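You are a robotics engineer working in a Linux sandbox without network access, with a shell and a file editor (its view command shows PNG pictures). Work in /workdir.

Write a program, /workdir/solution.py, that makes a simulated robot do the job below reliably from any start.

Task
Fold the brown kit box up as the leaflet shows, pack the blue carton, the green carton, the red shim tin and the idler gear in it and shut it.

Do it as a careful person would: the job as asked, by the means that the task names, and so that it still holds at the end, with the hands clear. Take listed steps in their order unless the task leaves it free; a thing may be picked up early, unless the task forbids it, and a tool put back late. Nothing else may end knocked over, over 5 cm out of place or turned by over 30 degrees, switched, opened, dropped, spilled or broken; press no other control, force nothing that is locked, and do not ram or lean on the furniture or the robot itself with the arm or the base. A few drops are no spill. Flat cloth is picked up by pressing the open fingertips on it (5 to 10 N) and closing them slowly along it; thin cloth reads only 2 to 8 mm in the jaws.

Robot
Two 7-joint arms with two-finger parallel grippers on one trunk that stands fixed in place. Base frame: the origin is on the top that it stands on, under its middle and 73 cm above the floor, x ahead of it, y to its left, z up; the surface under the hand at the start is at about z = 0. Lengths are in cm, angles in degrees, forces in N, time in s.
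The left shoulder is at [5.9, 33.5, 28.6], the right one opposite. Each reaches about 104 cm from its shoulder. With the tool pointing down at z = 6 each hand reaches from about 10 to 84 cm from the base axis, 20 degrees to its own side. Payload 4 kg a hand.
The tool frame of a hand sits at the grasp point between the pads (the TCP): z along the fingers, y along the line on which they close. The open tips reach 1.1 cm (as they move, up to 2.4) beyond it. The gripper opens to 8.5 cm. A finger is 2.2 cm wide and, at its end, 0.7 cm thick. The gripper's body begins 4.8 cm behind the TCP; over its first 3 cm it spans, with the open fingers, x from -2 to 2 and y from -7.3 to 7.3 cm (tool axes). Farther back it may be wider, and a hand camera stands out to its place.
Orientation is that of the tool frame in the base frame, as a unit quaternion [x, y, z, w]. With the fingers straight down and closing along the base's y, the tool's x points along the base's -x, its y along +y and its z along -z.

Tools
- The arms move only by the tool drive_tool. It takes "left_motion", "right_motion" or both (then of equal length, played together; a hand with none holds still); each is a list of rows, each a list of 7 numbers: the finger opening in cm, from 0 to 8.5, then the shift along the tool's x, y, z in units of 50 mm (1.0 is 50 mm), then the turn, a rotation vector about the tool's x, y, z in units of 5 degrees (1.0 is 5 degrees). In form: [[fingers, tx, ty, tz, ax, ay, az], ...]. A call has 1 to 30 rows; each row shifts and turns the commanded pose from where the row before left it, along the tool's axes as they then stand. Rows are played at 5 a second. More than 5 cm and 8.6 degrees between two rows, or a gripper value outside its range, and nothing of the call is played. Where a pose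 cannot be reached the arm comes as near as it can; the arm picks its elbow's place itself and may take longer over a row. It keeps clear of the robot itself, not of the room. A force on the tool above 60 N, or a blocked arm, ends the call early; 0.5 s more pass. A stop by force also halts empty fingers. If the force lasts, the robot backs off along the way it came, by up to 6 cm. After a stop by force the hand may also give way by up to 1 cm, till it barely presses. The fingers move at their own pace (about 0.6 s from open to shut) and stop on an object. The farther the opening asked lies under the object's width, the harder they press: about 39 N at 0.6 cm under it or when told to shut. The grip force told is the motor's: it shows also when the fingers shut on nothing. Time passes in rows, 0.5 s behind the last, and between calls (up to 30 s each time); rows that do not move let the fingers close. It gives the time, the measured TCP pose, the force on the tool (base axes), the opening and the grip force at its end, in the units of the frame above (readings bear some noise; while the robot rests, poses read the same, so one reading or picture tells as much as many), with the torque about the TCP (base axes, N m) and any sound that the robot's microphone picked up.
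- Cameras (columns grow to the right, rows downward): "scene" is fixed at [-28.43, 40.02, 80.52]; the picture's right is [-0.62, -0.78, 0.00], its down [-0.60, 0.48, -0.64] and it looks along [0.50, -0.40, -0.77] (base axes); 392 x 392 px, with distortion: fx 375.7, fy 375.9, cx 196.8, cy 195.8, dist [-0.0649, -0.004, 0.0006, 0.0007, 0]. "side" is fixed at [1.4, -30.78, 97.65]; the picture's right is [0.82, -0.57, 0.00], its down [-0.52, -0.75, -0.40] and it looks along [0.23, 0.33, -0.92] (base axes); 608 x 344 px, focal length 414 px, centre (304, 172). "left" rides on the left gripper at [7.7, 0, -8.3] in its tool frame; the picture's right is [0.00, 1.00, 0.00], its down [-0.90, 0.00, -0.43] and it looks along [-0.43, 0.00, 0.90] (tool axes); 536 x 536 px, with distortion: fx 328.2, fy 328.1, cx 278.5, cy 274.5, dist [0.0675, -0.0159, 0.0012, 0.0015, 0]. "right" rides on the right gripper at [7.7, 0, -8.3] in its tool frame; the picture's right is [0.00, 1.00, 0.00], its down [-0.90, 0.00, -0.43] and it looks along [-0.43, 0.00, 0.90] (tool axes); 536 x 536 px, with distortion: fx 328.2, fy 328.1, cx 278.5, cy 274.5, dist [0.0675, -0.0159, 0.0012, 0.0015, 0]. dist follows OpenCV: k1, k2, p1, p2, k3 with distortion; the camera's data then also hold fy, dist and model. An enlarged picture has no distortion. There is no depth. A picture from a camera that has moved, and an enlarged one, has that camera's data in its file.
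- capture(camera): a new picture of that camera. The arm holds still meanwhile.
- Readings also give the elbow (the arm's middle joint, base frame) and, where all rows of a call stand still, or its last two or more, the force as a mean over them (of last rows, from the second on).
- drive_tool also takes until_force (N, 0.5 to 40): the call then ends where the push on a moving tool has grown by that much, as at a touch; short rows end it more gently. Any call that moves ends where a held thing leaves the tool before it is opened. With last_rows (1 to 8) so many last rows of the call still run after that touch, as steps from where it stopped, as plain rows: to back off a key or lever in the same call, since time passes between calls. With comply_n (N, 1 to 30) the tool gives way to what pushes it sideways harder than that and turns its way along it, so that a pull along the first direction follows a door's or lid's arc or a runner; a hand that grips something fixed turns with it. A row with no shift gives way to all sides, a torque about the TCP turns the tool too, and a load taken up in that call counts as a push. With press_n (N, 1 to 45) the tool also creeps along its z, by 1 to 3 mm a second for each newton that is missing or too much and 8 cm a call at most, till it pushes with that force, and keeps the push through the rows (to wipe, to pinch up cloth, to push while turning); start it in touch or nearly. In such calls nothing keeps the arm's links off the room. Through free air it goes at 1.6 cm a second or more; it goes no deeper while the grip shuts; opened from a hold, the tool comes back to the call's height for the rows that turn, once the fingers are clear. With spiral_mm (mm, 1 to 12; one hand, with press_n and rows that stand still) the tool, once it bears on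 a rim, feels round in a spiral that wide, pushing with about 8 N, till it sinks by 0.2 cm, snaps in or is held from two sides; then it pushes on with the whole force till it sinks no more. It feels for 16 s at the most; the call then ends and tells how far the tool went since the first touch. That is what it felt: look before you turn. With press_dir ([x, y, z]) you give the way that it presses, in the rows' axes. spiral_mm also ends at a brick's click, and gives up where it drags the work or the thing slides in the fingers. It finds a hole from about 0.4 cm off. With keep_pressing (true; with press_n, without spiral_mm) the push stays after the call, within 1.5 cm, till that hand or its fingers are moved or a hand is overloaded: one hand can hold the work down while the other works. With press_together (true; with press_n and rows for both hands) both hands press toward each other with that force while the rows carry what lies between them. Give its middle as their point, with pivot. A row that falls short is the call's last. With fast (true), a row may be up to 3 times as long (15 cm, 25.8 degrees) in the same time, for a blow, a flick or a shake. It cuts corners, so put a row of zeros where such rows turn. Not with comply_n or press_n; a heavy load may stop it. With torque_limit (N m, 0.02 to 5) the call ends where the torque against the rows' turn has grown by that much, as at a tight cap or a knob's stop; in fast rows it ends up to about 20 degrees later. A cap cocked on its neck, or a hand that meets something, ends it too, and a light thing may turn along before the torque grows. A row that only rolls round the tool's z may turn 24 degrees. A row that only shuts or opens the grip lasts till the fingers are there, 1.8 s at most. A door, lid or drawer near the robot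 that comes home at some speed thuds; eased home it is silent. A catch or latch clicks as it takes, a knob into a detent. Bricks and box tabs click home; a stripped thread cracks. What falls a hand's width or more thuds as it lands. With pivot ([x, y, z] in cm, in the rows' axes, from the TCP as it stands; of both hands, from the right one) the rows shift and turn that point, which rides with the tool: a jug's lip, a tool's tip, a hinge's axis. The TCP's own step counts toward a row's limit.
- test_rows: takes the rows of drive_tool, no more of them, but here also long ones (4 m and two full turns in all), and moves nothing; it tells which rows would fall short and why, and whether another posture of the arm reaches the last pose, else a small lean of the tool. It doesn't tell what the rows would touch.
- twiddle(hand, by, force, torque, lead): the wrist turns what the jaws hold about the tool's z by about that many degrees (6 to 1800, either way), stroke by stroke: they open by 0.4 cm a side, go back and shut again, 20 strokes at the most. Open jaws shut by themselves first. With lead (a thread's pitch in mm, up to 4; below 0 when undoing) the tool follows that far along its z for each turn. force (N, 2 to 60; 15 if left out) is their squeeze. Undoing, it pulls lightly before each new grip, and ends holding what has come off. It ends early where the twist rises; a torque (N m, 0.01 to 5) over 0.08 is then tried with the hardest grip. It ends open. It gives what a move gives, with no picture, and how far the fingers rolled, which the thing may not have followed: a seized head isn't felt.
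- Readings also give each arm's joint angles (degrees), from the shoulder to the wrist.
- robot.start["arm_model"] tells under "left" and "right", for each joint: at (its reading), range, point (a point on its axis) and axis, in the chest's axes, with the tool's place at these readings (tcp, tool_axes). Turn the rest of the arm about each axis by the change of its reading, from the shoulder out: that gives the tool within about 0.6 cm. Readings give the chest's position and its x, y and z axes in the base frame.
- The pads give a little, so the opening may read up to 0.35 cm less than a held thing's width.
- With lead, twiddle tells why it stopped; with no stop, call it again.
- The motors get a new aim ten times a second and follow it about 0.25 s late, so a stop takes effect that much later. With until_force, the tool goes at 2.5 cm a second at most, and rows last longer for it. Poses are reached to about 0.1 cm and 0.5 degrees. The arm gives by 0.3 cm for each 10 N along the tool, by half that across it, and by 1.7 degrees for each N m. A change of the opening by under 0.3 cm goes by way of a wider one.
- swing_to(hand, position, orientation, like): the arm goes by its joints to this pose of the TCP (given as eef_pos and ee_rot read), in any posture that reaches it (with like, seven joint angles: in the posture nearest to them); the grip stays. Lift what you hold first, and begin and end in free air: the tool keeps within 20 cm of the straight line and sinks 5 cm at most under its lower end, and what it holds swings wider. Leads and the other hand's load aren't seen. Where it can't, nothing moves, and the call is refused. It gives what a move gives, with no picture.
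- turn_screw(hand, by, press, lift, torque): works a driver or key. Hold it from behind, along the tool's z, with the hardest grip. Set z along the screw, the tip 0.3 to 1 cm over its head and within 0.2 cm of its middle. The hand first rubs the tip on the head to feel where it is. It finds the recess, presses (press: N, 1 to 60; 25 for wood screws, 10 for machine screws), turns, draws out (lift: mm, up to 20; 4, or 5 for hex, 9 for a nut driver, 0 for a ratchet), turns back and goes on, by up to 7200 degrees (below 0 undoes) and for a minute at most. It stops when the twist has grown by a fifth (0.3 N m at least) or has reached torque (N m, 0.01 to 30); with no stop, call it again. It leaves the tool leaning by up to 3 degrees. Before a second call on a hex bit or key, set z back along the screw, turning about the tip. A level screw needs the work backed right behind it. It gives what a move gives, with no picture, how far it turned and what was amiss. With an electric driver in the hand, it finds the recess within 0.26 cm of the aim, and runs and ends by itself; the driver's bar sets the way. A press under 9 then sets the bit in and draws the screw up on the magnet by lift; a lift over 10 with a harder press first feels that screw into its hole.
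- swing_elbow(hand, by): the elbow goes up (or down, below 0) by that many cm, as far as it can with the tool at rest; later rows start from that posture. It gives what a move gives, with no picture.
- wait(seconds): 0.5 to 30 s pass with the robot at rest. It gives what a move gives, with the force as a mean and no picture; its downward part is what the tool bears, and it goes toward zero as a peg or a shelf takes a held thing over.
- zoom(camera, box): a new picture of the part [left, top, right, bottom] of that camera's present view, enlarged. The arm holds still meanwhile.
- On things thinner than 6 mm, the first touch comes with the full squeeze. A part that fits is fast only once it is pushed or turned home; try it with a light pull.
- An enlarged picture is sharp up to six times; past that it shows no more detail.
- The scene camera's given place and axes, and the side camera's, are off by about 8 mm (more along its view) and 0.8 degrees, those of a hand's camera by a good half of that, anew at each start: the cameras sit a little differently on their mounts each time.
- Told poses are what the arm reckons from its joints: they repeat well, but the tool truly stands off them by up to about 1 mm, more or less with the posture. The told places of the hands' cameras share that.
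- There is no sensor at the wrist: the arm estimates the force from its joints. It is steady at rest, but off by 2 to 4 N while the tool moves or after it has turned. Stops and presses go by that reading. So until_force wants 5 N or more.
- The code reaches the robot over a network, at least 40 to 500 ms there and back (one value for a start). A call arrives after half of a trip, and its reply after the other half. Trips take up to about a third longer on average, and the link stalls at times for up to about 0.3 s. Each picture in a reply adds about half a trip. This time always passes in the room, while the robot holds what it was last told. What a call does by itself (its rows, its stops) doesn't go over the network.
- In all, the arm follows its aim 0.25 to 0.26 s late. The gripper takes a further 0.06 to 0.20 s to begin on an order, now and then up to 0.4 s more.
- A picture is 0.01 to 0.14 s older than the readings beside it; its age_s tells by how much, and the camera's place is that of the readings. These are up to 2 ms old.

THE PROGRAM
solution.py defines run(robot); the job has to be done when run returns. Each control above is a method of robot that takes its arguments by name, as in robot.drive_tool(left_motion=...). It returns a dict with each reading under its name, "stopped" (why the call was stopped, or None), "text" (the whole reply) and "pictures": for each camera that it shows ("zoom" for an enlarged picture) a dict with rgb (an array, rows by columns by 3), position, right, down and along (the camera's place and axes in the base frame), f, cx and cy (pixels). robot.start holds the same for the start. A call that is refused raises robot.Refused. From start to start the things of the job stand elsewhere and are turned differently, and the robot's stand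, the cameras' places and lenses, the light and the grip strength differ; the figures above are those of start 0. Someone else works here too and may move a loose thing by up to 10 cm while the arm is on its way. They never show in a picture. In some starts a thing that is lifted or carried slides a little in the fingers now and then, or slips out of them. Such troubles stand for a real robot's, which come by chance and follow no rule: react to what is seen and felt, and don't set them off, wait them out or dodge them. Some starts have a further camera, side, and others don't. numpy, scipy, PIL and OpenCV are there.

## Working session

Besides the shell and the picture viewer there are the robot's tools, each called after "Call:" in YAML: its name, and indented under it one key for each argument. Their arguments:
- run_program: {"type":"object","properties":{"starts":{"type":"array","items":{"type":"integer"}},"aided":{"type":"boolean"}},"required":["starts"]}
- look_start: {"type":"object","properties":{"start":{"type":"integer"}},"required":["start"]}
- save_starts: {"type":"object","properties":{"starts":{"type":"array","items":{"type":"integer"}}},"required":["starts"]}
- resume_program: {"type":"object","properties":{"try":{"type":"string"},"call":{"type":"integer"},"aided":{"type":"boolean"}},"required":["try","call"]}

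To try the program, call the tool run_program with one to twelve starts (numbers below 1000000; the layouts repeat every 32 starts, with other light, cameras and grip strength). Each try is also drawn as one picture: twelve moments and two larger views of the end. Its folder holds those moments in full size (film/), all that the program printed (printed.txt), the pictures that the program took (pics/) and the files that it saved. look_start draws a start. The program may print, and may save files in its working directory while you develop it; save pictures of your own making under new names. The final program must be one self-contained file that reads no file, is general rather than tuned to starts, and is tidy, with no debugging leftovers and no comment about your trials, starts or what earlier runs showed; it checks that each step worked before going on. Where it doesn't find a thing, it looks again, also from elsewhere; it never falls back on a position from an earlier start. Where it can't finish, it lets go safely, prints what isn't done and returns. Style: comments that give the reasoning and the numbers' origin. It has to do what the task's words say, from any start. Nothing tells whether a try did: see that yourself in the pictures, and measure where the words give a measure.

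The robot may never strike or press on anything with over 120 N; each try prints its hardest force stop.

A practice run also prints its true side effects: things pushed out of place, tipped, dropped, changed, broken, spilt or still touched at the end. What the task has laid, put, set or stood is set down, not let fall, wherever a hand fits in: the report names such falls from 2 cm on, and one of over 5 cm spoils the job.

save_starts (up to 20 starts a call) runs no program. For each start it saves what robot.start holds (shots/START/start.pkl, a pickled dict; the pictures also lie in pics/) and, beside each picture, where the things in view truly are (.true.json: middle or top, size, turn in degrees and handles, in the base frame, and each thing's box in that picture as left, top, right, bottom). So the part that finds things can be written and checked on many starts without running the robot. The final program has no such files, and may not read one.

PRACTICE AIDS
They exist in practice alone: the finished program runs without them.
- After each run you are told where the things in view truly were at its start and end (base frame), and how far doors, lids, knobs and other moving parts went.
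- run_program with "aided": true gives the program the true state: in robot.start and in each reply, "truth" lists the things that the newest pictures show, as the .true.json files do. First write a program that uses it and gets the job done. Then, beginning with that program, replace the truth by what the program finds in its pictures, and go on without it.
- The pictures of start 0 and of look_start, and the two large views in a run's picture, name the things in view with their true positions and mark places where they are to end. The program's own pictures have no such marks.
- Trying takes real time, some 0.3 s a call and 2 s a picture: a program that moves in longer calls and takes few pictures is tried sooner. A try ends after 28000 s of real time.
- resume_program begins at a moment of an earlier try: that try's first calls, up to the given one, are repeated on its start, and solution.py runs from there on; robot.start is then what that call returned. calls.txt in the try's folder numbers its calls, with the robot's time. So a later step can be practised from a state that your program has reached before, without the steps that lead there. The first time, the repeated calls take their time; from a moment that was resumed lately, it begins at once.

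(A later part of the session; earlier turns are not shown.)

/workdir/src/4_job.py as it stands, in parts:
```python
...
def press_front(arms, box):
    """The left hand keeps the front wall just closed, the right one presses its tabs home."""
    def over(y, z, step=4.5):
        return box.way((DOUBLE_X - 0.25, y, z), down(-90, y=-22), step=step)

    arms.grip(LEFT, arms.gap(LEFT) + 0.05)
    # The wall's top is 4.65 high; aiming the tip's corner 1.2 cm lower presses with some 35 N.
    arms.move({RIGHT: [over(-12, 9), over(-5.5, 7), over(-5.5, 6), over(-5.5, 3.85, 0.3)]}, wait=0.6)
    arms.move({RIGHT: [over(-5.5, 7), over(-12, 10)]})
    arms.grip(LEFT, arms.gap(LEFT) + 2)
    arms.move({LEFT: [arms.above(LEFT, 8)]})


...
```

```bash
cd /workdir && cat src/1_base.py src/2_model.py
```

```text
"""Fold the brown kit box from its flat blank, pack four parts in it and shut it.

The leaflet's order is kept: sides up, front ears in, front wall up and its inner wall
rolled into the slots, back ears in, back wall and lid up, wings and flap in; then the parts
go in and the lid is tucked shut.  Mostly one hand holds the box while the other folds.

Creased card springs back to a little over half of the angle it was bent to, so each panel
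that has to stand by itself is bent far past a right angle.  Only the lid's flap is left
springy: its push against the front wall is what keeps the lid shut.

Between steps both hand cameras look at the box, and a hinged model of it is fitted to its
outline.  That gives the place for the next step and shows whether the last one worked.

Units are cm, degrees, N and s.  The box frame has its origin under the middle of the
bottom, X toward the front wall, Y to the left.  A side s is +1 (left) or -1 (right).
"""
import itertools
import re
from collections import namedtuple

import cv2
import numpy as np
from scipy import ndimage
from scipy.optimize import least_squares
from scipy.spatial.transform import Rotation

LEFT, RIGHT = 1, -1
SIDES = (LEFT, RIGHT)
HAND = {LEFT: "left", RIGHT: "right"}


class Trouble(Exception):
    """A step did not go as planned; it may be tried again."""


class OutOfReach(Trouble):
    """No hand can take a part the way that was asked."""


class GiveUp(Exception):
    """The job cannot be finished."""


# ---------------------------------------------------------------- geometry

def vec(*values):
    return np.array(values, float)


def sin(degrees):
    return np.sin(np.radians(degrees))


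def cos(degrees):
    return np.cos(np.radians(degrees))


def polar(radius, degrees):
    return radius * vec(cos(degrees), sin(degrees))


def bearing(v):
    return np.degrees(np.arctan2(v[1], v[0]))


def wrap(degrees):
    return (degrees + 180) % 360 - 180


def turn(axis, degrees):
    """Rotation matrix about the axis 'x', 'y' or 'z'."""
    i, j = {"x": (1, 2), "y": (2, 0), "z": (0, 1)}[axis]
    R = np.eye(3)
    R[i, i] = R[j, j] = cos(degrees)
    R[i, j], R[j, i] = -sin(degrees), sin(degrees)
    return R


def down(yaw=0, x=0, y=0):
    """Fingers down, the camera toward `yaw`, the wrist leaning toward +X and +Y by x and y."""
    return turn("x", -y) @ turn("y", x) @ turn("z", yaw) @ np.diag([1.0, -1.0, -1.0])


# The fingertips, from the gripper's data and from touching the table with them.
OPEN = 8.5
PAD = 0.65          # a pad's thickness, so half that of the shut fingers
HALF_WIDTH = 1.1    # half a finger's width


def tip_reach(gap):
    """How far the tips stand beyond the TCP: they swing forward as they close."""
    return np.interp(gap, [1, 3, 4, 5, 6, 7, 8, 8.5], [2.39, 2.33, 2.22, 2.07, 1.87, 1.61, 1.29, 1.1])


def hand_room(way, points):
    """The least distance of the points from the open fingers, their links, and the body with its camera."""
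    low = np.array([(-1.1, -5.3, -1.5), (-2, -7.3, -8), (-5.4, -4, -30)])
    high = np.array([(1.1, 5.3, 2.1), (2, 7.3, -1.5), (10, 4, -6.3)])
    local = ((points - way.p) @ way.R)[:, None]
    return np.linalg.norm(local - np.clip(local, low, high), axis=2).min()


# A waypoint: TCP, tool axes, finger opening, and the longest row on the way there.
Way = namedtuple("Way", "p R gap step", defaults=(4.5,))


class Frame(namedtuple("Frame", "x y heading")):
    """A place and a heading on the table."""

    def world(self, points):
        return np.asarray(points, float) @ turn("z", self.heading).T + (self.x, self.y, 0)

    def local(self, points):
        return (np.asarray(points, float) - (self.x, self.y, 0)) @ turn("z", self.heading)

    def distance(self, other):
        return np.hypot(other.x - self.x, other.y - self.y)

    def toward(self, other, share):
        """The frame that lies this share of the way to another."""
        return Frame(*(self + share * vec(other.x - self.x, other.y - self.y, wrap(other.heading - self.heading))))

    def way(self, point, R, gap=0.0, step=4.5, at=(0, 0)):
        """The waypoint that brings the fingertips' spot `at` (tool x, y) to `point`."""
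        R = turn("z", self.heading) @ R
        return Way(self.world(point) - R @ vec(*at, tip_reach(gap)), R, gap, step)


TABLE = Frame(0, 0, 0)


# ---------------------------------------------------------------- arms

class Chain:
    """One arm's kinematics, from the model that the robot gives of itself."""

    def __init__(self, start, hand):
        model, chest = start["arm_model"][hand], vec(*start["chest position"])
        self.at = vec(*model["at"])
        self.points = np.array(model["point"]) + chest
        self.axes = np.array(model["axis"], float)
        self.axes /= np.linalg.norm(self.axes, axis=1, keepdims=True)
        self.tcp, self.tool = vec(*model["tcp"]) + chest, np.array(model["tool_axes"]).T
        self.shoulder = self.points[1]
        self.hand_length = np.linalg.norm(self.points[5] - self.tcp)

    def wrist(self, way):
        return way.p - self.hand_length * way.R[:, 2]

    def span(self, way):
        """From shoulder to wrist; the elbow's range keeps it between 24.5 and 71."""
        return np.linalg.norm(self.wrist(way) - self.shoulder)

    def forward(self, joints):
        """TCP, tool axes, and each joint's point and axis at these joint angles."""
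        R, shift, points, axes = np.eye(3), np.zeros(3), [], []
        turns = Rotation.from_rotvec(self.axes * np.radians(joints - self.at)[:, None]).as_matrix()
        for point, axis, Q in zip(self.points, self.axes, turns):
            points.append(R @ point + shift)
            axes.append(R @ axis)
            shift, R = R @ (point - Q @ point) + shift, R @ Q
        return R @ self.tcp + shift, R @ self.tool, np.array(points), np.array(axes)

    def posture(self, way):
        """Joint angles for a waypoint with the elbow straight up (third joint at zero)."""
        joints = vec(-bearing(self.wrist(way) - self.shoulder), 25, 0, 100, 0, 55, 0)
        for _ in range(60):
            p, R, points, axes = self.forward(joints)
            error = np.r_[(way.p - p) / self.hand_length,
                          Rotation.from_matrix(way.R @ R.T).as_rotvec(), -np.radians(joints[2])]
            J = np.r_[np.cross(axes, p - points).T / self.hand_length, axes.T, np.eye(7)[2:3]]
            change = np.linalg.solve(J.T @ J + 1e-4 * np.eye(7), J.T @ error)
            largest = np.abs(change).max()
            if largest < 1e-3:
                break
            joints += np.degrees(change) * min(1, 0.4 / largest)
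        return wrap(joints)


class Arms:
    """Drives the hands through absolute waypoints, keeping track of their commanded poses."""

    def __init__(self, robot):
        self.robot, self.reading, self.clicks = robot, robot.start, 0
        self.chain = {s: Chain(robot.start, HAND[s]) for s in SIDES}
        self.aim = {s: Way(*self.pose(s), min(self.gap(s), OPEN)) for s in SIDES}

    def pose(self, s):
        return (vec(*self.reading[HAND[s] + "_eef_pos"]),
                Rotation.from_quat(self.reading[HAND[s] + "_ee_rot"]).as_matrix())

    def gap(self, s):
        return self.reading[HAND[s] + "_finger_gap"]

    def sync(self):
        """Take the measured poses for the commanded ones: true in free air and after a stop."""
        self.aim = {s: Way(*self.pose(s), self.aim[s].gap) for s in SIDES}

    def call(self, control, **arguments):
        try:
            reply = getattr(self.robot, control)(**arguments)
        except self.robot.Refused as refusal:
            raise Trouble(f"{control} was refused: {refusal}") from None
        if "left_eef_pos" in reply:
            self.reading = reply
        self.clicks += str(reply.get("heard", "")).count("click")
        return reply

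    @staticmethod
    def rows(start, end, count):
        """`count` equal rows for a straight move between two waypoints."""
        twist = Rotation.from_matrix(start.R.T @ end.R).as_rotvec() / count
        rows = []
        for i in range(count):
            R = start.R @ Rotation.from_rotvec(twist * i).as_matrix()
            gap = np.clip(start.gap + (end.gap - start.gap) * (i + 1) / count, 0, OPEN)
            rows.append(np.r_[gap, R.T @ (end.p - start.p) / count / 5, np.degrees(twist) / 5].tolist())
        return rows

    @staticmethod
    def row_count(start, end):
        angle = np.degrees(Rotation.from_matrix(start.R.T @ end.R).magnitude())
        return int(np.ceil(max(np.linalg.norm(end.p - start.p) / end.step, angle / 8.4, 1) - 1e-6))

    def move(self, paths, wait=0.0, **options):
        """Play {side: waypoints}, the hands reaching their n-th together; gives False if a touch ended it."""
        rows, stage, aim = {s: [] for s in paths}, [], dict(self.aim)
        for i in range(max(map(len, paths.values())) + round(wait * 5)):
            goal = {s: path[min(i, len(path) - 1)] for s, path in paths.items()}
            count = max(self.row_count(aim[s], goal[s]) for s in paths)
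            for s in paths:
                rows[s] += self.rows(aim[s], goal[s], count)
            stage += [i] * count
            aim.update(goal)
        for first in range(0, len(stage), 30):
            motions = {HAND[s] + "_motion": rows[s][first:first + 30] for s in paths}
            reply = self.call("drive_tool", **motions, **options)
            why = reply["stopped"] or ("out of reach" in reply["text"] and "a pose is out of reach")
            if not why:
                continue
            told = re.search(r"row (\d+)", reply["stopped"] or reply["text"])
            row = min(first + (int(told[1]) if told else 30), len(stage)) - 1
            for s in paths:
                self.aim[s] = self.aim[s]._replace(gap=rows[s][row][0])
            self.sync()
            if "left the tool" in why:
                # Card that yields between the fingers also ends a call this way, so go on:
                # the finger gap tells the caller whether something is really lost.
                rest = {s: path[min(stage[row], len(path) - 1):] for s, path in paths.items()}
                return self.move(rest, wait, **options)
            if "as was asked" in why:
                return False
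            raise Trouble(why)
        self.aim = aim
        return True

    def grip(self, s, gap=0.0):
        """Open or shut one hand where it stands; gives the opening that it reaches."""
        self.move({s: [self.aim[s]._replace(gap=gap)]}, wait=0.2)
        return self.gap(s)

    def above(self, s, height):
        """The waypoint straight above a hand's commanded pose."""
        return self.aim[s]._replace(p=self.aim[s].p + (0, 0, height), step=4.5)

    def can_reach(self, s, path):
        rows = [self.rows(a, b, 1)[0] for a, b in zip([self.aim[s]] + path, path)]
        return "fall short" not in self.call("test_rows", **{HAND[s] + "_motion": rows})["text"]

    def swing(self, s, way):
        self.call("swing_to", hand=HAND[s], position=way.p.tolist(),
                  orientation=Rotation.from_matrix(way.R).as_quat().tolist(),
                  like=self.chain[s].posture(way).tolist())
        self.sync()

    def park(self, ways):
        """Move to rest in free air.  Elbows wander during rows, so set them upright again."""
        self.move({s: [way] for s, way in ways.items()}, wait=0.2)
        for s, way in ways.items():
            drift = self.chain[s].posture(way) - self.reading[HAND[s] + "_joint angles"]
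            if np.abs(drift).max() > 20:
                self.swing(s, way)


# ---------------------------------------------------------------- the box and the parts

# Creases and panel widths, measured on rectified pictures of the flat blank.
CARD = 0.3
WALL_X, WALL_Y, WALL = 6.9, 9.15, 4.3   # the bottom's half length and width, a wall's height
EAR_X = 6.6                             # the ears' creases
TOP_X, INNER_X, END_X = 11.25, 11.9, 16.2   # the front wall's two top creases and its cut end
LID, FLAP = 12.8, 3.4                   # lengths of the lid and of its flap
WING_Y = 8.7                            # the wings' creases
DOUBLE_X = 6.6                          # middle of the finished, three-ply front wall


def mirrored(*half):
    return [*half, *((x, -y) for x, y in reversed(half))]


# Each panel: its parent, its crease's distance from the middle, the bearing in which it
# lies beyond that crease, and its outline on the flat blank.
PANELS = {
    "bottom": (None, 0, 0, mirrored((WALL_X, WALL_Y), (-WALL_X, WALL_Y))),
    "front": ("bottom", WALL_X, 0, mirrored((TOP_X, 9.25), (WALL_X, 9.25))),
    "top": ("front", TOP_X, 0, mirrored((INNER_X, 8.95), (TOP_X, 8.95))),
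    "inner": ("top", INNER_X, 0, mirrored((END_X, 8.65), (INNER_X, 8.95))),
    "back": ("bottom", WALL_X, 180, mirrored((-WALL_X, 9.2), (-11.2, 9.2))),
    "lid": ("back", 11.2, 180, mirrored((-11.2, 8.75), (-24, 8.75))),
    "flap": ("lid", 24, 180, mirrored((-24, 8.4), (-26.2, 8.3), (-27.4, 7.4))),
}
for side in SIDES:
    PANELS.update({(name, side): (*hinge, [(x, side * y) for x, y in outline]) for name, *hinge, outline in (
        ("side", "bottom", WALL_Y, side * 90, [(6.65, WALL_Y), (6.65, 13.45), (-6.65, 13.45), (-6.65, WALL_Y)]),
        ("front ear", ("side", side), EAR_X, 0, [(6.6, 9.5), (12.2, 9.5), (12.2, 12.3), (10.2, 13.3), (6.6, 13.3)]),
        ("back ear", ("side", side), EAR_X, 180, [(-6.6, 9.5), (-11.7, 9.5), (-11.7, 12.3), (-9.7, 13.3), (-6.6, 13.3)]),
        ("wing", "lid", WING_Y, side * 90, [(-11.9, WING_Y), (-13.4, 11), (-15.8, 12.15), (-22.1, 12.15), (-23.4, WING_Y)]),
    )})

FRONT = ["front", "top", "inner"]
EARS = {(ear, side) for ear in ("front ear", "back ear") for side in SIDES}
LID_PARTS = ["back", "lid", "flap", ("wing", LEFT), ("wing", RIGHT)]

# The shapes in which the card comes to rest when a crease has been worked on.
SHAPES = {
    "front": [dict(zip(FRONT + [("side", LEFT), ("side", RIGHT)], angles))
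              for angles in ((0, 30, 40), (51, 56, 48), (90, 80, 99, 90, 90))],
    "back": [dict(zip(LID_PARTS, angles)) for angles in ((38, 5), (38, 5, 45, 96, 96))],
    "lid": [dict(zip(LID_PARTS, angles)) for angles in ((40, 47, 50, 96, 96), (87, 80, 90, 95, 95), (87, 94, 85, 95, 95))],
}
for side in SIDES:
    SHAPES["side", side] = [{("side", side): 87, ("front ear", side): -35, ("back ear", side): -35}]
SHAPES.update({ear: [{ear: 88}] for ear in EARS})


def slabs(box, angles):
    """Each panel's corners on the table, as [outer face, inner face], for the creases' angles."""
    placed, corners = {None: (turn("z", box.heading), vec(box.x, box.y, CARD / 2))}, {}
    for name, (parent, distance, toward, outline) in PANELS.items():
        R, shift = placed[parent]
        fold = turn("z", toward) @ turn("y", -angles.get(name, 0)) @ turn("z", -toward)
        crease = vec(*polar(distance, toward), 0)
        R, shift = placed[name] = R @ fold, shift + R @ (crease - fold @ crease)
        corners[name] = np.array([[(x, y, z) for x, y in outline] for z in (-CARD / 2, CARD / 2)]) @ R.T + shift
    return corners


def is_inside(box, place):
    x, y, _ = box.local((place.x, place.y, 0))
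    return abs(x) < WALL_X and abs(y) < WALL_Y


def lid_slope(angles):
    """By how much the lid stands open."""
    return 180 - angles["back"] - angles["lid"]


GEAR = "idler gear"
# Size (length, width, height) and whether the part is round.
PARTS = {
    "blue carton": ((5.0, 5.0, 2.0), False),
    "green carton": ((5.2, 4.4, 1.8), False),
    "red shim tin": ((4.8, 4.8, 1.8), True),
    GEAR: ((4.2, 4.2, 1.7), True),
}

# Where the box is worked on.  The trunk's bracket ends at x = 7; the table may end at
# x = 35, or the leaflet rise from x = 43; and a wrist cannot come within 25 cm of its shoulder.
FLAT_PLACE = Frame(22.5, 0, 0)      # a hand still fits beyond the flat front end
LID_PLACE = Frame(31.5, 0, 0)       # the hands reach the back ears and the upright lid
PACK_PLACE = Frame(30.5, 0, 0)      # the open lid hangs over none of the parts
SHUT_PLACE = Frame(30.5, -1.5, 20)  # turned, so that hands pass both the leaflet and the trunk
```

```bash
cd /workdir && cat src/3_eyes.py; cat dev/dbg.py; cat dev/x.py; cat lgs
```

```text
# ---------------------------------------------------------------- seeing

def morph(mask, operation, size):
    kernel = cv2.getStructuringElement(cv2.MORPH_ELLIPSE, (int(size) | 1,) * 2)
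    return cv2.morphologyEx(mask.astype(np.uint8), operation, kernel) > 0


def signed_distance(mask):
    """Each pixel's distance from the mask's edge, negative inside."""
    inside, outside = (cv2.distanceTransform(m.astype(np.uint8), cv2.DIST_L2, 5) for m in (mask, ~mask))
    return np.where(mask, 0.5 - inside, outside - 0.5).clip(-99, 99)


def sample(image, pixels):
    return ndimage.map_coordinates(image, pixels[:, ::-1].T, order=1, mode="nearest")


def along_edges(corners, count):
    """Points along the sides of a polygon, or of several stacked ones."""
    return np.linspace(corners, np.roll(corners, 1, -2), count, endpoint=False).reshape(-1, 3)


def climb(score, start, steps, levels):
    """Pattern search: take any of the steps that raises the score; when none does, halve them."""
    best, value, steps = vec(*start), score(start), np.array(steps, float)
    for _ in range(levels):
        before = None
        while value != before:
            before = value
            for step in np.r_[steps, -steps]:
                if (trial := score(best + step)) > value:
                    best, value = best + step, trial
        steps /= 2
    return value, best


class Camera:
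    """What is learnt about a hand camera: its shift and turn from the told place, and its colour cast."""

    def __init__(self):
        self.mount, self.cast = np.zeros(6), None


class View:
    """One picture of a hand camera, freed of its distortion and its colour cast."""

    # What the open fingers cover, with a margin: the right half, in focal lengths from the centre.
    FINGERS = [(0, 0.62), (0.42, 0.62), (0.28, 0.38), (0.28, 0.09), (0.56, 0.09), (1, 0.5), (1, 1), (0, 1)]
    TRUNK = [[(*polar(6.3, a), z) for a in range(0, 360, 20) for z in (0, 4.5)],
             list(itertools.product((-7, 7.5), (-4.5, 4.5), (4, 12)))]

    def __init__(self, picture, camera):
        self.mount, self.position = camera.mount, vec(*picture["position"])
        self.axes = np.array([picture[axis] for axis in ("right", "down", "along")])
        self.f, self.centre = picture["f"], vec(picture["cx"], picture["cy"])
        given, ideal = (np.array([[self.f, 0, self.centre[0]], [0, fy, self.centre[1]], [0, 0, 1]])
                        for fy in (picture.get("fy", self.f), self.f))
        dist = vec(*picture.get("dist", [0] * 5))
        rgb = cv2.undistort(picture["rgb"], given, dist, None, ideal)
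        self.shape = rgb.shape[:2]

        frame = cv2.undistort(np.ones(self.shape, np.uint8), given, dist, None, ideal)
        hidden = 1 - cv2.erode(frame, np.ones((11, 11)), borderValue=0)
        cv2.fillPoly(hidden, [np.int32(self.centre + self.f * np.array(self.FINGERS) * (s, 1)) for s in SIDES], 1)
        self.hidden = (hidden | self.draw(self.TRUNK)) > 0

        # In logarithms shade only adds to `light`, and a colour cast only shifts the two tints.
        # The cast is that of the commonest tint near neutral: the grey table's.
        r, g, b = np.log(cv2.GaussianBlur(np.float32(rgb), (0, 0), 0.8) + 4).transpose(2, 0, 1)
        channels = light, warm, green = (r + g + b) / 3, r - b, g - (r + b) / 2
        if camera.cast is None:
            grey = ~self.hidden & (abs(warm) < 0.35) & (abs(green) < 0.18)
            grey &= abs(warm - np.percentile(warm[grey], 25)) < 0.12
            grey &= light >= np.median(light[grey])
            camera.cast = [np.median(channel[grey]) for channel in channels]
        self.light, self.warm, self.green = (channel - cast for channel, cast in zip(channels, camera.cast))

        # Card is 0.37 warmer than the table, and up to 0.55 in the shade.
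        card = (self.warm > 0.18) & (self.warm < 0.75) & (abs(self.green - 0.1 * self.warm) < 0.13)
        self.card = morph(morph(card, cv2.MORPH_CLOSE, 5), cv2.MORPH_OPEN, 3)
        self.card_edge = signed_distance(self.card)
        self.card_votes = self.votes(self.card)[::2, ::2].copy()
        self.contrast = np.hypot(*np.gradient(self.light))

    def pose(self):
        """The camera's corrected place and axes."""
        return (self.position + self.mount[:3] @ self.axes,
                cv2.Rodrigues(np.radians(self.mount[3:]))[0].T @ self.axes)

    def project(self, points):
        """The points' pixels, and how many pixels a centimetre covers at each."""
        position, axes = self.pose()
        local = (np.asarray(points, float).reshape(-1, 3) - position) @ axes.T
        scale = self.f / np.maximum(local[:, 2], 1)
        return self.centre + local[:, :2] * scale[:, None], scale

    def on_level(self, pixel, z):
        """Where a pixel's ray comes down to the height z."""
        position, axes = self.pose()
        ray = vec(*(pixel - self.centre) / self.f, 1) @ axes
        return position + ray * (z - position[2]) / min(ray[2], -0.01)

    def draw(self, bodies, shrink=1):
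        """The mask of convex bodies, each given by its corners."""
        mask = np.zeros([-(-n // shrink) for n in self.shape], np.uint8)
        for corners in bodies:
            cv2.fillConvexPoly(mask, cv2.convexHull(np.int32(self.project(corners)[0] * 8 / shrink)), 1, shift=3)
        return mask

    def votes(self, mask):
        """+1 where a pixel speaks for a body, -1 where against it, 0 where it cannot tell."""
        return np.float32(np.where(mask, 1, -1) * ~self.hidden)

    def tally(self, votes, bodies):
        """The sum of the votes that the bodies cover."""
        mask = self.draw(bodies, round(self.shape[0] / len(votes)))
        return cv2.mean(votes, mask)[0] * cv2.countNonZero(mask)


def box_state(values, angles, creases):
    """Place and angles for a list of x, y, heading and the angles of these creases."""
    stops = {"front": 91, "back": 87, "lid": 97}  # on the ears, and on the flap's end
    changed = {crease: np.clip(value, -60, stops.get(crease, 120)) for crease, value in zip(creases, values[3:])}
    return Frame(*values[:3]), {**angles, **changed}


def settle_box(views, guesses, creases):
    """Roughly: the two (place, angles), each near one of the guesses, in which the box covers the card best."""
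    def search(box, angles, free, levels):
        def score(values):
            bodies = slabs(*box_state(values, angles, free)).values()
            return sum(view.tally(view.card_votes, bodies) for view in views)

        # Besides single steps: a turn about the lid, and bend passed on from one crease to the next.
        single = np.diag([2, 2, 8] + [16] * len(free))
        swivel = np.r_[polar(1.5, box.heading + 90), 6, np.zeros(len(free))]
        value, best = climb(score, [*box, *(angles[c] for c in free)],
                            [*single, swivel, *(single[3:-1] - single[4:])], levels)
        return value, box_state(best, angles, free)

    placed = sorted((search(*guess, [], 2) for guess in guesses), key=lambda result: -result[0])
    return [search(*guess, creases, 4)[1] for _, guess in placed[:2]]


def fit_box(views, box, angles, creases, mounts=()):
    """Finely: lay the model's outline on the card's edge, and correct the cameras' `mounts` too.

    Gives the place, the angles, and the share of the outline that lies within 0.3 cm of the edge.
    """
    def state(values):
        for mount, correction in zip(mounts, values[3 + len(creases):].reshape(-1, 6)):
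            mount[:] = correction
        return box_state(values, angles, creases)

    def edge_points(values):
        return np.concatenate([along_edges(slab, 10) for slab in slabs(*state(values)).values()])

    def outlines(values):
        points, bodies = edge_points(values), slabs(*state(values)).values()
        for view in views:
            pixels = view.project(points)[0]
            depth = -sample(signed_distance(morph(view.draw(bodies), cv2.MORPH_CLOSE, 9)), pixels)
            yield view, (depth < 1.2) & (sample(np.float32(view.hidden), pixels) == 0)

    def misses(values, chosen):
        points = edge_points(values)
        projected = [(view, *view.project(points[on])) for view, on in chosen]
        return np.concatenate([sample(view.card_edge, pixels) / scale for view, pixels, scale in projected])

    start = values = np.concatenate([box, [angles[c] for c in creases], *mounts])
    # Weak springs to the first guess hold what the pictures leave open.
    springs = np.r_[[0.01] * 3, [0.01] * len(creases), [0.15] * 6 * len(mounts)]
    for tolerance in (0.4, 0.15, 0.1):
        chosen = list(outlines(values))
        values = least_squares(lambda v: np.r_[tolerance * np.arctan(misses(v, chosen) / tolerance), springs * (v - start)],
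                               values, x_scale="jac", ftol=1e-4, max_nfev=15).x
    found = abs(misses(values, outlines(values))) < 0.3
    return *state(values), found.sum() / max(len(found), 100)


def find_box(views, guesses, creases):
    return max((fit_box(views, *rough, creases) for rough in settle_box(views, guesses, creases)), key=lambda fit: fit[2])


def ear_angle(views, box, angles, ear):
    """A folded ear stands against card, so it is placed by the contrast along its cut edges."""
    def support(angle):
        points = along_edges(slabs(box, {**angles, ear: angle})[ear].mean(0), 12)
        return sum(sample(edges, view.project(points)[0]).mean() for view, edges in images)

    images = [(view, cv2.GaussianBlur(np.minimum(view.contrast, 0.06), (0, 0), 1.5)) for view in views]
    return max(range(-60, 122, 2), key=support)


def part_body(name, place):
    """A part's corners.  The gear cannot be told from its shadow, which widens its foot by a fifth."""
    (length, width, height), is_round = PARTS[name]
    outline = np.array([polar(length / 2, a) for a in range(0, 360, 24)] if is_round
                       else list(itertools.product((-length / 2, length / 2), (-width / 2, width / 2))))
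    foot = outline * (1.2 if name == GEAR else 1)
    return place.world([(*point, 0) for point in foot] + [(*point, height) for point in outline])


def label_body(name, place):
    """A carton's white label: its top, but for a band of 42 per cent along one long side."""
    (length, width, height), _ = PARTS[name]
    return place.world([(x, y, height) for x in (-length / 2, length / 2) for y in (-width / 2, 0.08 * width)])


def spot_parts(view):
    """{name: (certainty, place)} for the parts that lie in full view.

    Cartons and tin are known by their paint.  The gear is as grey as the table and now
    darker, now brighter, so it is known as a finely patterned disc with no paint next to it.
    """
    tint = np.hypot(view.warm, 1.5 * view.green)
    pattern = morph(view.contrast > 0.035, cv2.MORPH_CLOSE, 9)
    ground = view.card | ((tint < 0.15) & (view.light > -0.5))
    colours = {"blue carton": view.warm < -0.25,
               "green carton": (view.green > 0.12) & (view.green > view.warm),
               "red shim tin": (view.green < -0.15) & (view.warm > 0.35)}
    paint = np.any(list(colours.values()), axis=0)
    grey = morph(tint < 0.22, cv2.MORPH_OPEN, 5)
    # Contrast spreads some two pixels beyond an edge, and in the box the gear's flank mirrors the card.
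    colours[GEAR] = morph(pattern, cv2.MORPH_ERODE, 5) & morph(grey, cv2.MORPH_DILATE, 21) & ~paint
    taken, found = view.hidden.copy(), {}

    def is_plausible(name, place):
        body = view.draw([part_body(name, place)]) > 0
        close, around = (morph(body, cv2.MORPH_DILATE, share * body.sum() ** 0.5) for share in (0.3, 0.8))
        if view.hidden[body].mean() > 0.1 or ground[around & ~body].mean() < 0.3:
            return False
        if name == GEAR:
            return (paint & ~taken)[close].mean() < 0.03 and grey[body].mean() > 0.4 + 0.35 * grey[around & ~close].mean()
        return PARTS[name][1] or grey[view.draw([label_body(name, place)]) > 0].mean() > 0.4

    for name, (_, is_round) in PARTS.items():
        mask = morph(colours[name] & ~taken, cv2.MORPH_CLOSE, 7)
        mask = morph(ndimage.binary_fill_holes(mask), cv2.MORPH_OPEN, 13) if is_round else morph(mask, cv2.MORPH_OPEN, 3)
        count, _, stats, middles = cv2.connectedComponentsWithStats(np.uint8(mask))
        for i in range(1, count):
            middle = view.on_level(middles[i], 1)
            area = view.draw([part_body(name, Frame(*middle[:2], 0))]).sum()
            on_table = -9 < middle[0] < 52 and abs(middle[1]) < 56
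            if on_table and area > 500 and (0.5 if is_round else 0.15) < stats[i, cv2.CC_STAT_AREA] / area < 1.8:
                certainty, place = fit_part(view, name, middle, mask, pattern | mask)
                if certainty > found.get(name, (0.72 if is_round else 0.45,))[0] and is_plausible(name, place):
                    found[name] = certainty, place
        if name in found:
            taken |= morph(view.draw([part_body(name, found[name][1])]), cv2.MORPH_DILATE, 7)
    return found


def fit_part(view, name, near, colour, solid):
    """Lay a part's model on the masks of its colour and of anything solid: (overlap, place)."""
    is_round = PARTS[name][1]
    (column, row), reach = np.int32(view.project(near)[0][0]), int(7 * view.project(near)[1][0])
    window = np.s_[max(row - reach, 0):row + reach, max(column - reach, 0):column + reach]
    colour_votes, solid_votes = view.votes(colour)[window], view.votes(solid)[window]

    def masks(values):
        body = view.draw([part_body(name, Frame(*values))])[window]
        return body, body if is_round else body & ~view.draw([label_body(name, Frame(*values))])[window]

    def score(values):
        body, painted = masks(values)
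        return (painted * colour_votes).sum() + (0 if is_round else 0.5 * (body * solid_votes).sum())

    steps = np.diag([0.8, 0.8, 16])[:2 if is_round else 3]
    rough = [climb(score, (*near[:2], heading), steps, 2) for heading in range(0, 360, 360 if is_round else 60)]
    _, best = climb(score, max(rough, key=lambda result: result[0])[1], steps / 4, 3)
    body, painted = (mask > 0 for mask in masks(best))
    seen = colour[window] & morph(body, cv2.MORPH_DILATE, reach / 3)
    return (seen & painted).sum() / max((seen | painted).sum(), 1), Frame(*best)


class Eyes:
    """What is known of the box and the parts, kept up to date with the hands' cameras."""

    # (x, y, yaw) from which the left hand searches its half of the table; mirrored for the right.
    LOOKOUTS = [(28, 20, -25), (20, 19, 5), (36, 13, 0), (38, 32, 0), (24, 46, 0)]
    # A right fit has over 0.8 of its outline on the card's edge, a wrong one under 0.5.
    GOOD_FIT = 0.62

    def __init__(self, arms):
        self.arms, self.box, self.parts = arms, None, {}
        self.angles = dict.fromkeys(PANELS, 0)
        self.cameras = {s: Camera() for s in SIDES}

    def view(self, s):
        return View(self.arms.call("capture", camera=HAND[s])["pictures"][HAND[s]], self.cameras[s])

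    def views_from(self, ways):
        self.arms.park(ways)
        return [self.view(s) for s in ways]

    @staticmethod
    def lookout(x, y, yaw):
        return {s: TABLE.way((x, s * y, 24), down(s * yaw), OPEN) for s in SIDES}

    @staticmethod
    def stations(near):
        """Where the hands wait and look: off the box's front corners, tipped to see past the fingers."""
        stand = Frame(np.clip(near.x, 21, 35), np.clip(near.y, -5, 5), 0)
        return {s: stand.way((7, s * 13, 20), turn("z", s * 50) @ down(x=20), OPEN) for s in SIDES}

    def survey(self):
        """Find the flat blank and the parts.  Seen from two places, the blank also calibrates each camera."""
        ways = self.lookout(*self.LOOKOUTS[0])
        for s in SIDES:
            self.arms.swing(s, ways[s])
        views = self.views_from(ways) + self.views_from(self.stations(FLAT_PLACE))
        mounts = [camera.mount for camera in self.cameras.values()]
        for lookout in self.LOOKOUTS[1:]:
            card = np.array([view.on_level(8 * pixel[::-1], 0)[:2] for view in views
                             for pixel in np.argwhere((view.card & ~view.hidden)[::8, ::8])]).reshape(-1, 2)
            card = card[(abs(card - FLAT_PLACE[:2]) < 25).all(1)]
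            if len(card):
                # The blank's middle lies 4 cm behind that of the bottom.
                guesses = [(Frame(*(np.median(card, 0) + polar(4, h)), h), self.angles) for h in range(0, 360, 30)]
                self.box, _, quality = fit_box(views, *find_box(views, guesses, [])[:2], [], mounts)
                if quality > self.GOOD_FIT:
                    return self.find_parts(views)
            for mount in mounts:
                mount[:] = 0
            views += self.views_from(self.lookout(*lookout))
        raise GiveUp("the flat box was not found")

    def measure(self, creases=(), near=None):
        """Measure the box anew.  It may have been taken `near` another place, and these creases bent."""
        places = {self.box, near or self.box}
        shapes = [{}] + (SHAPES[creases[0]] if creases else [])
        views = self.views_from(self.stations(near or self.box))
        for lookout in self.LOOKOUTS[:3]:
            guesses = [(place, {**self.angles, **shape}) for place in places for shape in shapes]
            box, angles, quality = find_box(views, guesses, creases)
            if quality > self.GOOD_FIT:
                for ear in set(creases) & EARS:
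                    angles[ear] = ear_angle(views, box, angles, ear)
                self.box, self.angles = box, angles
                return self.find_parts(views)
            # Then it has been pushed about, or some other panel has moved too.
            places = {Frame(*(box[:2] + polar(6, a)), box.heading + h) for a in (0, 120, 240) for h in (-30, 30)} | {box}
            creases = list(dict.fromkeys([*creases, "front", ("side", LEFT), ("side", RIGHT), "back", "lid"]))
            views += self.views_from(self.lookout(*lookout))
        raise GiveUp("the box can no longer be made out")

    def find_parts(self, views):
        """Note the parts that these views show in new places, search for missing ones, and end at the stations."""
        for lookout in self.LOOKOUTS + [None]:
            sightings = [(certainty * view.project((*place[:2], 0))[1][0], certainty, name, place)
                         for view in views for name, (certainty, place) in spot_parts(view).items()]
            best = {name: (certainty, place) for _, certainty, name, place in sorted(sightings)}
            for name, (certainty, place) in best.items():
                # From afar a part seems up to 1.2 cm off, and more where the box's walls hide some of it.
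                known = self.parts.get(name)
                if not known or (certainty > 0.8 and place.distance(known) > 2 and not is_inside(self.box, known)):
                    self.parts[name] = place
            missing = [name for name in PARTS if name not in self.parts]
            if not missing:
                return self.arms.park(self.stations(self.box))
            if lookout:
                views = self.views_from(self.lookout(*lookout))
        raise GiveUp(f"the {missing[0]} was not found")

    def pinpoint(self, name, s, ways, floor):
        """Measure a part that lies on this level, from the first of a hand's waypoints that shows it."""
        del self.parts[name]
        for way in ways:
            self.arms.move({s: [way]}, wait=0.4)
            view = self.view(s)
            view.position[2] -= floor
            if found := spot_parts(view).get(name):
                self.parts[name] = found[1]
                return found[1]
        raise Trouble(f"the {name} is not where it should be")




# ======== debug layer
import pickle, time, traceback
def print(*a):
    with open('log.txt','a') as fh: fh.write(' '.join(str(x) for x in a)+'\n')
def f(v,n=1): return str(np.round(np.array(v,float),n).tolist()).replace(', ',',').replace('.0,',',').replace('.0]',']')
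TR={}; SEEN={}; G={'n':0,'t':0,'call':0,'w0':time.time()}
NAMES={'front wall':'front','wall top':'top','inner wall':'inner','back wall':'back','lid':'lid','lid flap':'flap'}
for k_,w_ in((1,'right'),(-1,'left')):
    NAMES.update({w_+' side':('side',k_),w_+' front ear':('front ear',k_),w_+' back ear':('back ear',k_),w_+' lid wing':('wing',k_)})
def short(k): return k if isinstance(k,str) else ''.join(w[0] for w in k[0].split())+'+-'[k[1]<0]
def absorb(r):
    for t in r.get('truth') or []: TR[t['name'].replace('brown kit box','').strip() or 'box']=t
def truth_state():
    b=TR['box']
    return (Frame(*b['centre'][:2],wrap(b['yaw']-90)),{v:TR.get(k,{}).get('now',0) for k,v in NAMES.items()},
            {n:Frame(*TR[n]['centre'][:2],TR[n]['yaw']) for n in PARTS if n in TR})
def keep(tag,P):
    G['n']+=1
    if FAKE: return
    Q={c:{k:(cv2.imencode('.png',v)[1] if k=='rgb' else v) for k,v in p.items()} for c,p in P.items()}
    T=None
    if TR: b,a,p=truth_state(); T=(tuple(b),a,{k:tuple(v) for k,v in p.items()},dict(TR))
    pickle.dump((Q,T),open(f"k{G['n']:03d}_{tag}.pkl",'wb'))
def state(tag):
    o=''
    if TR:
        b,a,P=truth_state()
        for n,p in P.items():
            if n in SEEN and np.hypot(p.x-SEEN[n].x,p.y-SEEN[n].y)>2.2: tag+=f' [{n[0]}{f(b.local((p.x,p.y,0))[:2] if np.hypot(p.x-b.x,p.y-b.y)<9 else p[:2])}]'
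            SEEN[n]=p
        o=f(b)+' '+' '.join(f'{short(k)}={v:.0f}' for k,v in a.items() if abs(v-SEEN.get(k,0))>1.5 and not SEEN.update({k:v}))
    print(f"#{G['call']} t{G['t']:.0f} {tag}",o)
FAKE=False; VERBOSE=set(); G['in']=[]
_call=Arms.call
def call(self,control,**kw):
    r=_call(self,control,**kw); absorb(r); G['call']+=1; G['t']=r.get('t',G['t'])
    if control=='capture': keep(G.get('tag','look'),r['pictures'])
    if r.get('stopped'): print('   STOP',G['call'],str(r['stopped']).replace('the force on the tool changed by as much as was asked','touch')[:90].split('; the commanded')[0])
    for l in r['text'].split('\n'):
        if 'out of reach' in l or 'heard' in l: print('   NOTE',G['call'],l[:170])
    if control=='drive_tool' and G['in'] and G['in'][-1] not in('measure','survey') and not FAKE:
        b=G['job'].box; o=f"#{G['call']} {G['in'][0]} "+' '.join(f"{HAND[s][0]}{f(b.local(self.pose(s)[0]+self.pose(s)[1][:,2]*2.39))}F{f(r[HAND[s]+'_ft_force'],0)}g{self.gap(s)}" for s in SIDES if HAND[s]+'_motion' in kw)
        if TR:
            tb,ta,_=truth_state(); S=G.setdefault('seen',{})
            o+=' '+f([*b.local((tb.x,tb.y,0))[:2],wrap(tb.heading-b.heading)])+' '+' '.join(f'{short(k)}={v:.0f}' for k,v in ta.items() if abs(v-S.get(k,0))>1.5 and not S.update({k:v}))
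        with open('v.txt','a') as fh: fh.write(o.replace('g0.0','')+'\n')
    if control=='drive_tool' and VERBOSE&set(G['in']):
        b=G['job'].box
        state('  . '+' '.join(f"{HAND[s][0]}{f(b.local(self.pose(s)[0]+self.pose(s)[1][:,2]*2.39))}F{f(r[HAND[s]+'_ft_force'],0)}g{self.gap(s)}" for s in SIDES if HAND[s]+'_motion' in kw))
    return r
Arms.call=call
def traced(fn):
    def g(*a,**k):
        G['in'].append(fn.__name__)
        try: return fn(*a,**k)
        finally:
            G['in'].pop(); G.setdefault('did',[]).append(fn.__name__)
            if fn.__name__ in('measure','survey','raise_lid','fold_wing'): state(','.join(x for x in G.pop('did') if x!='measure')+G.pop('pin','')+G.pop('fit',''))
    return g
for n_ in 'drag raise_side fold_ear roll_front catch_front lock_front carry raise_lid fold_wing fold_flap shut_lid'.split(): globals()[n_]=traced(globals()[n_])
Eyes.measure=traced(Eyes.measure); Eyes.survey=traced(Eyes.survey); Job.transfer=traced(Job.transfer)
_fit=fit_box; _find=find_box
def fit_box(views,box,angles,creases,mounts=()):
    r=_fit(views,box,angles,creases,mounts); return told(*r,creases,mounts) if len(mounts) else r
def find_box(views,guesses,creases): return told(*_find(views,guesses,creases),creases,())
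def told(b,a,q,creases,mounts):
    G['fit']=f' q{q:.2f}'
    if TR:
        tb,ta,_=truth_state(); e=vec(b.x-tb.x,b.y-tb.y,wrap(b.heading-tb.heading))
        if np.hypot(*e[:2])>.35 or abs(e[2])>1.5: G['fit']+=' ERR'+f(e)
    else: G['fit']+=f(b)+f([a[c] for c in creases],0)
    if q<.7: print('   LOWQ',G['fit'],f(b),f([a[c] for c in creases],0))
    if len(mounts): pickle.dump(dict(zip(SIDES,mounts)),open('mount.p','wb'))
    return b,a,q
_pin=Eyes.pinpoint
def pin(self,name,s,ways,floor):
    G['tag']='pin_'+name.split()[0]
    try: p=_pin(self,name,s,ways,floor)
    finally: G.pop('tag')
    t=truth_state()[2].get(name,p) if TR else p
    G['pin']=G.get('pin',' '+name[0])+f' e{p.distance(t):.1f}'+(f(self.box.local((t.x,t.y,0))[:2]) if floor else ''); return p
Eyes.pinpoint=pin
_init=Job.__init__
def init(self,robot): G['job']=self; _init(self,robot)
Job.__init__=init
_run=run
def run(robot):
    absorb(robot.start)
    try: (globals().get('experiment') or _run)(robot)
    except GiveUp as e: print("GIVEUP",e)
    except Exception: print(traceback.format_exc()[-900:].replace("  File","  file"))
    state('end'); print('wall',round(time.time()-G['w0']))

def rep(tag=''):
    a=G['job'].arms; b=G['job'].box; r=a.reading
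    state(f'{tag} '+' '.join(f"{HAND[s][0]}{f(b.local(a.pose(s)[0]+a.pose(s)[1][:,2]*2.39),2)}F{f(r[HAND[s]+'_ft_force'],0)}g{a.gap(s)}" for s in SIDES))
def snap(p,size=20,cam='scene'):
    a=G['job'].arms; c=a.call('capture',camera=cam)['pictures'][cam]
    d=G['job'].box.world(p)-c['position']; z=d@c['along']; u=c['cx']+c['f']*(d@c['right'])/z; v=c['cy']+c['f']*(d@c['down'])/z; h=size/2*c['f']/z
    H,W=c['rgb'].shape[:2]
    try: a.call('zoom',camera=cam,box=[int(max(u-h,0)),int(max(v-h,0)),int(min(u+h,W)),int(min(v+h,H))])
    except Trouble as e: print(e)
def begin(robot):
    if 'arm_model' not in robot.start: robot.start['arm_model']=ARM_MODEL
    j=Job(robot); j.eyes.box,a,j.eyes.parts=truth_state(); j.eyes.angles.update(a)
    for s in SIDES:
        if j.arms.reading[HAND[s]+'_finger_force']>10: j.arms.aim[s]=j.arms.aim[s]._replace(gap=0)
    return j,j.arms,j.box
ARM_MODEL={'left': {'at': [27.89, 25.01, 56.83, 81.3, -20.82, 84.7, -151.73], 'range': [[-175.0, 175.0], [-126.0, 126.0], [-175.0, 175.0], [2.0, 145.0], [-175.0, 175.0], [-117.0, 117.0], [-175.0, 175.0]], 'point': [[6.0, 33.0, -12.83], [6.25, 33.48, 0.0], [14.41, 29.88, 19.07], [22.54, 25.18, 37.91], [41.07, 34.49, 35.77], [50.37, 39.47, 34.8], [50.39, 39.46, 18.06]], 'axis': [[0.0, 0.0, -1.0], [0.4678, 0.8838, 0.0], [0.3737, -0.1978, 0.9062], [-0.4145, 0.8384, 0.3539], [0.8768, 0.4721, -0.0916], [-0.4741, 0.8805, 0.0], [0.0008, 0.0004, -1.0]], 'slides': [False, False, False, False, False, False, False], 'tcp': [50.4, 39.47, 3.85], 'tool_axes': [[-1.0, -0.0005, -0.0008], [-0.0005, 1.0, 0.0004], [0.0008, 0.0004, -1.0]]}, 'right': {'at': [38.06, 18.11, -6.31, 89.7, 2.06, 72.3, 135.31], 'range': [[-175.0, 175.0], [-126.0, 126.0], [-175.0, 175.0], [2.0, 145.0], [-175.0, 175.0], [-117.0, 117.0], [-175.0,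 175.0]], 'point': [[6.0, -33.0, -12.83], [6.33, -33.42, 0.0], [11.87, -29.89, 20.0], [16.58, -25.41, 40.02], [30.25, -10.99, 33.71], [37.42, -3.88, 30.49], [37.41, -3.86, 13.74]], 'axis': [[0.0, 0.0, 1.0], [-0.6165, 0.7874, 0.0], [-0.2447, -0.1916, -0.9505], [-0.6949, 0.7183, 0.0341], [-0.6774, -0.6699, 0.3039], [-0.7032, 0.711, -0.0002], [-0.0002, 0.0, 1.0]], 'slides': [False, False, False, False, False, False, False], 'tcp': [37.41, -3.86, -0.46], 'tool_axes': [[-1.0, 0.0002, -0.0002], [0.0002, 1.0, 0.0], [0.0002, 0.0, -1.0]]}}

def once():
    _a=Job.achieve
    Job.achieve=lambda s,w,a,d,c=(),tries=1:_a(s,w,a,d,c,tries if tries>4 else (1 if 'lock' in w else 2))

def split(n=1):
    _m=Arms.move
    def move(self,paths,wait=0.,**o):
        N=max(map(len,paths.values()))
        for i in range(0,N,n): _m(self,{s:p[i:i+n] or p[-1:] for s,p in paths.items()},wait*(i+n>=N),**o)
    Arms.move=move
def experiment(robot):
    j,a,b=begin(robot); catch_front(a,b)
#!/bin/bash
# short log: only the unusual lines
n=$(ls /workdir/runs | tail -1 | cut -c1-3); date +%T
for d in /workdir/runs/${1:-$n}_*; do echo "== $(basename $d) $(grep -c catch_front $d/log.txt)c $(grep -c drag $d/log.txt)d"; grep -E "ERR|LOWQ|STOP|Trouble|Stopped|Error|shut_lid|press_lid| e[1-9]| e0\.[7-9]|q0\.[0-7]|reach" $d/log.txt | cut -c1-${2:-140} | head -${3:-14}; done
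```

```bash
cd /workdir && sed -i 's/over(-5.5, 3.85, 0.3)/over(-5.5, 4.1, 0.3)/; s/aiming the tip.s corner 1.2 cm lower presses with some 35 N/aiming the tip'"'"'s corner 1 cm lower presses with some 30 N/' src/4_job.py && grep -n "4.65 high" -A1 src/4_job.py && ./mk
```

```text
137:    # The wall's top is 4.65 high; aiming the tip's corner 1 cm lower presses with some 30 N.
138-    arms.move({RIGHT: [over(-12, 9), over(-5.5, 7), over(-5.5, 6), over(-5.5, 4.1, 0.3)]}, wait=0.6)
```

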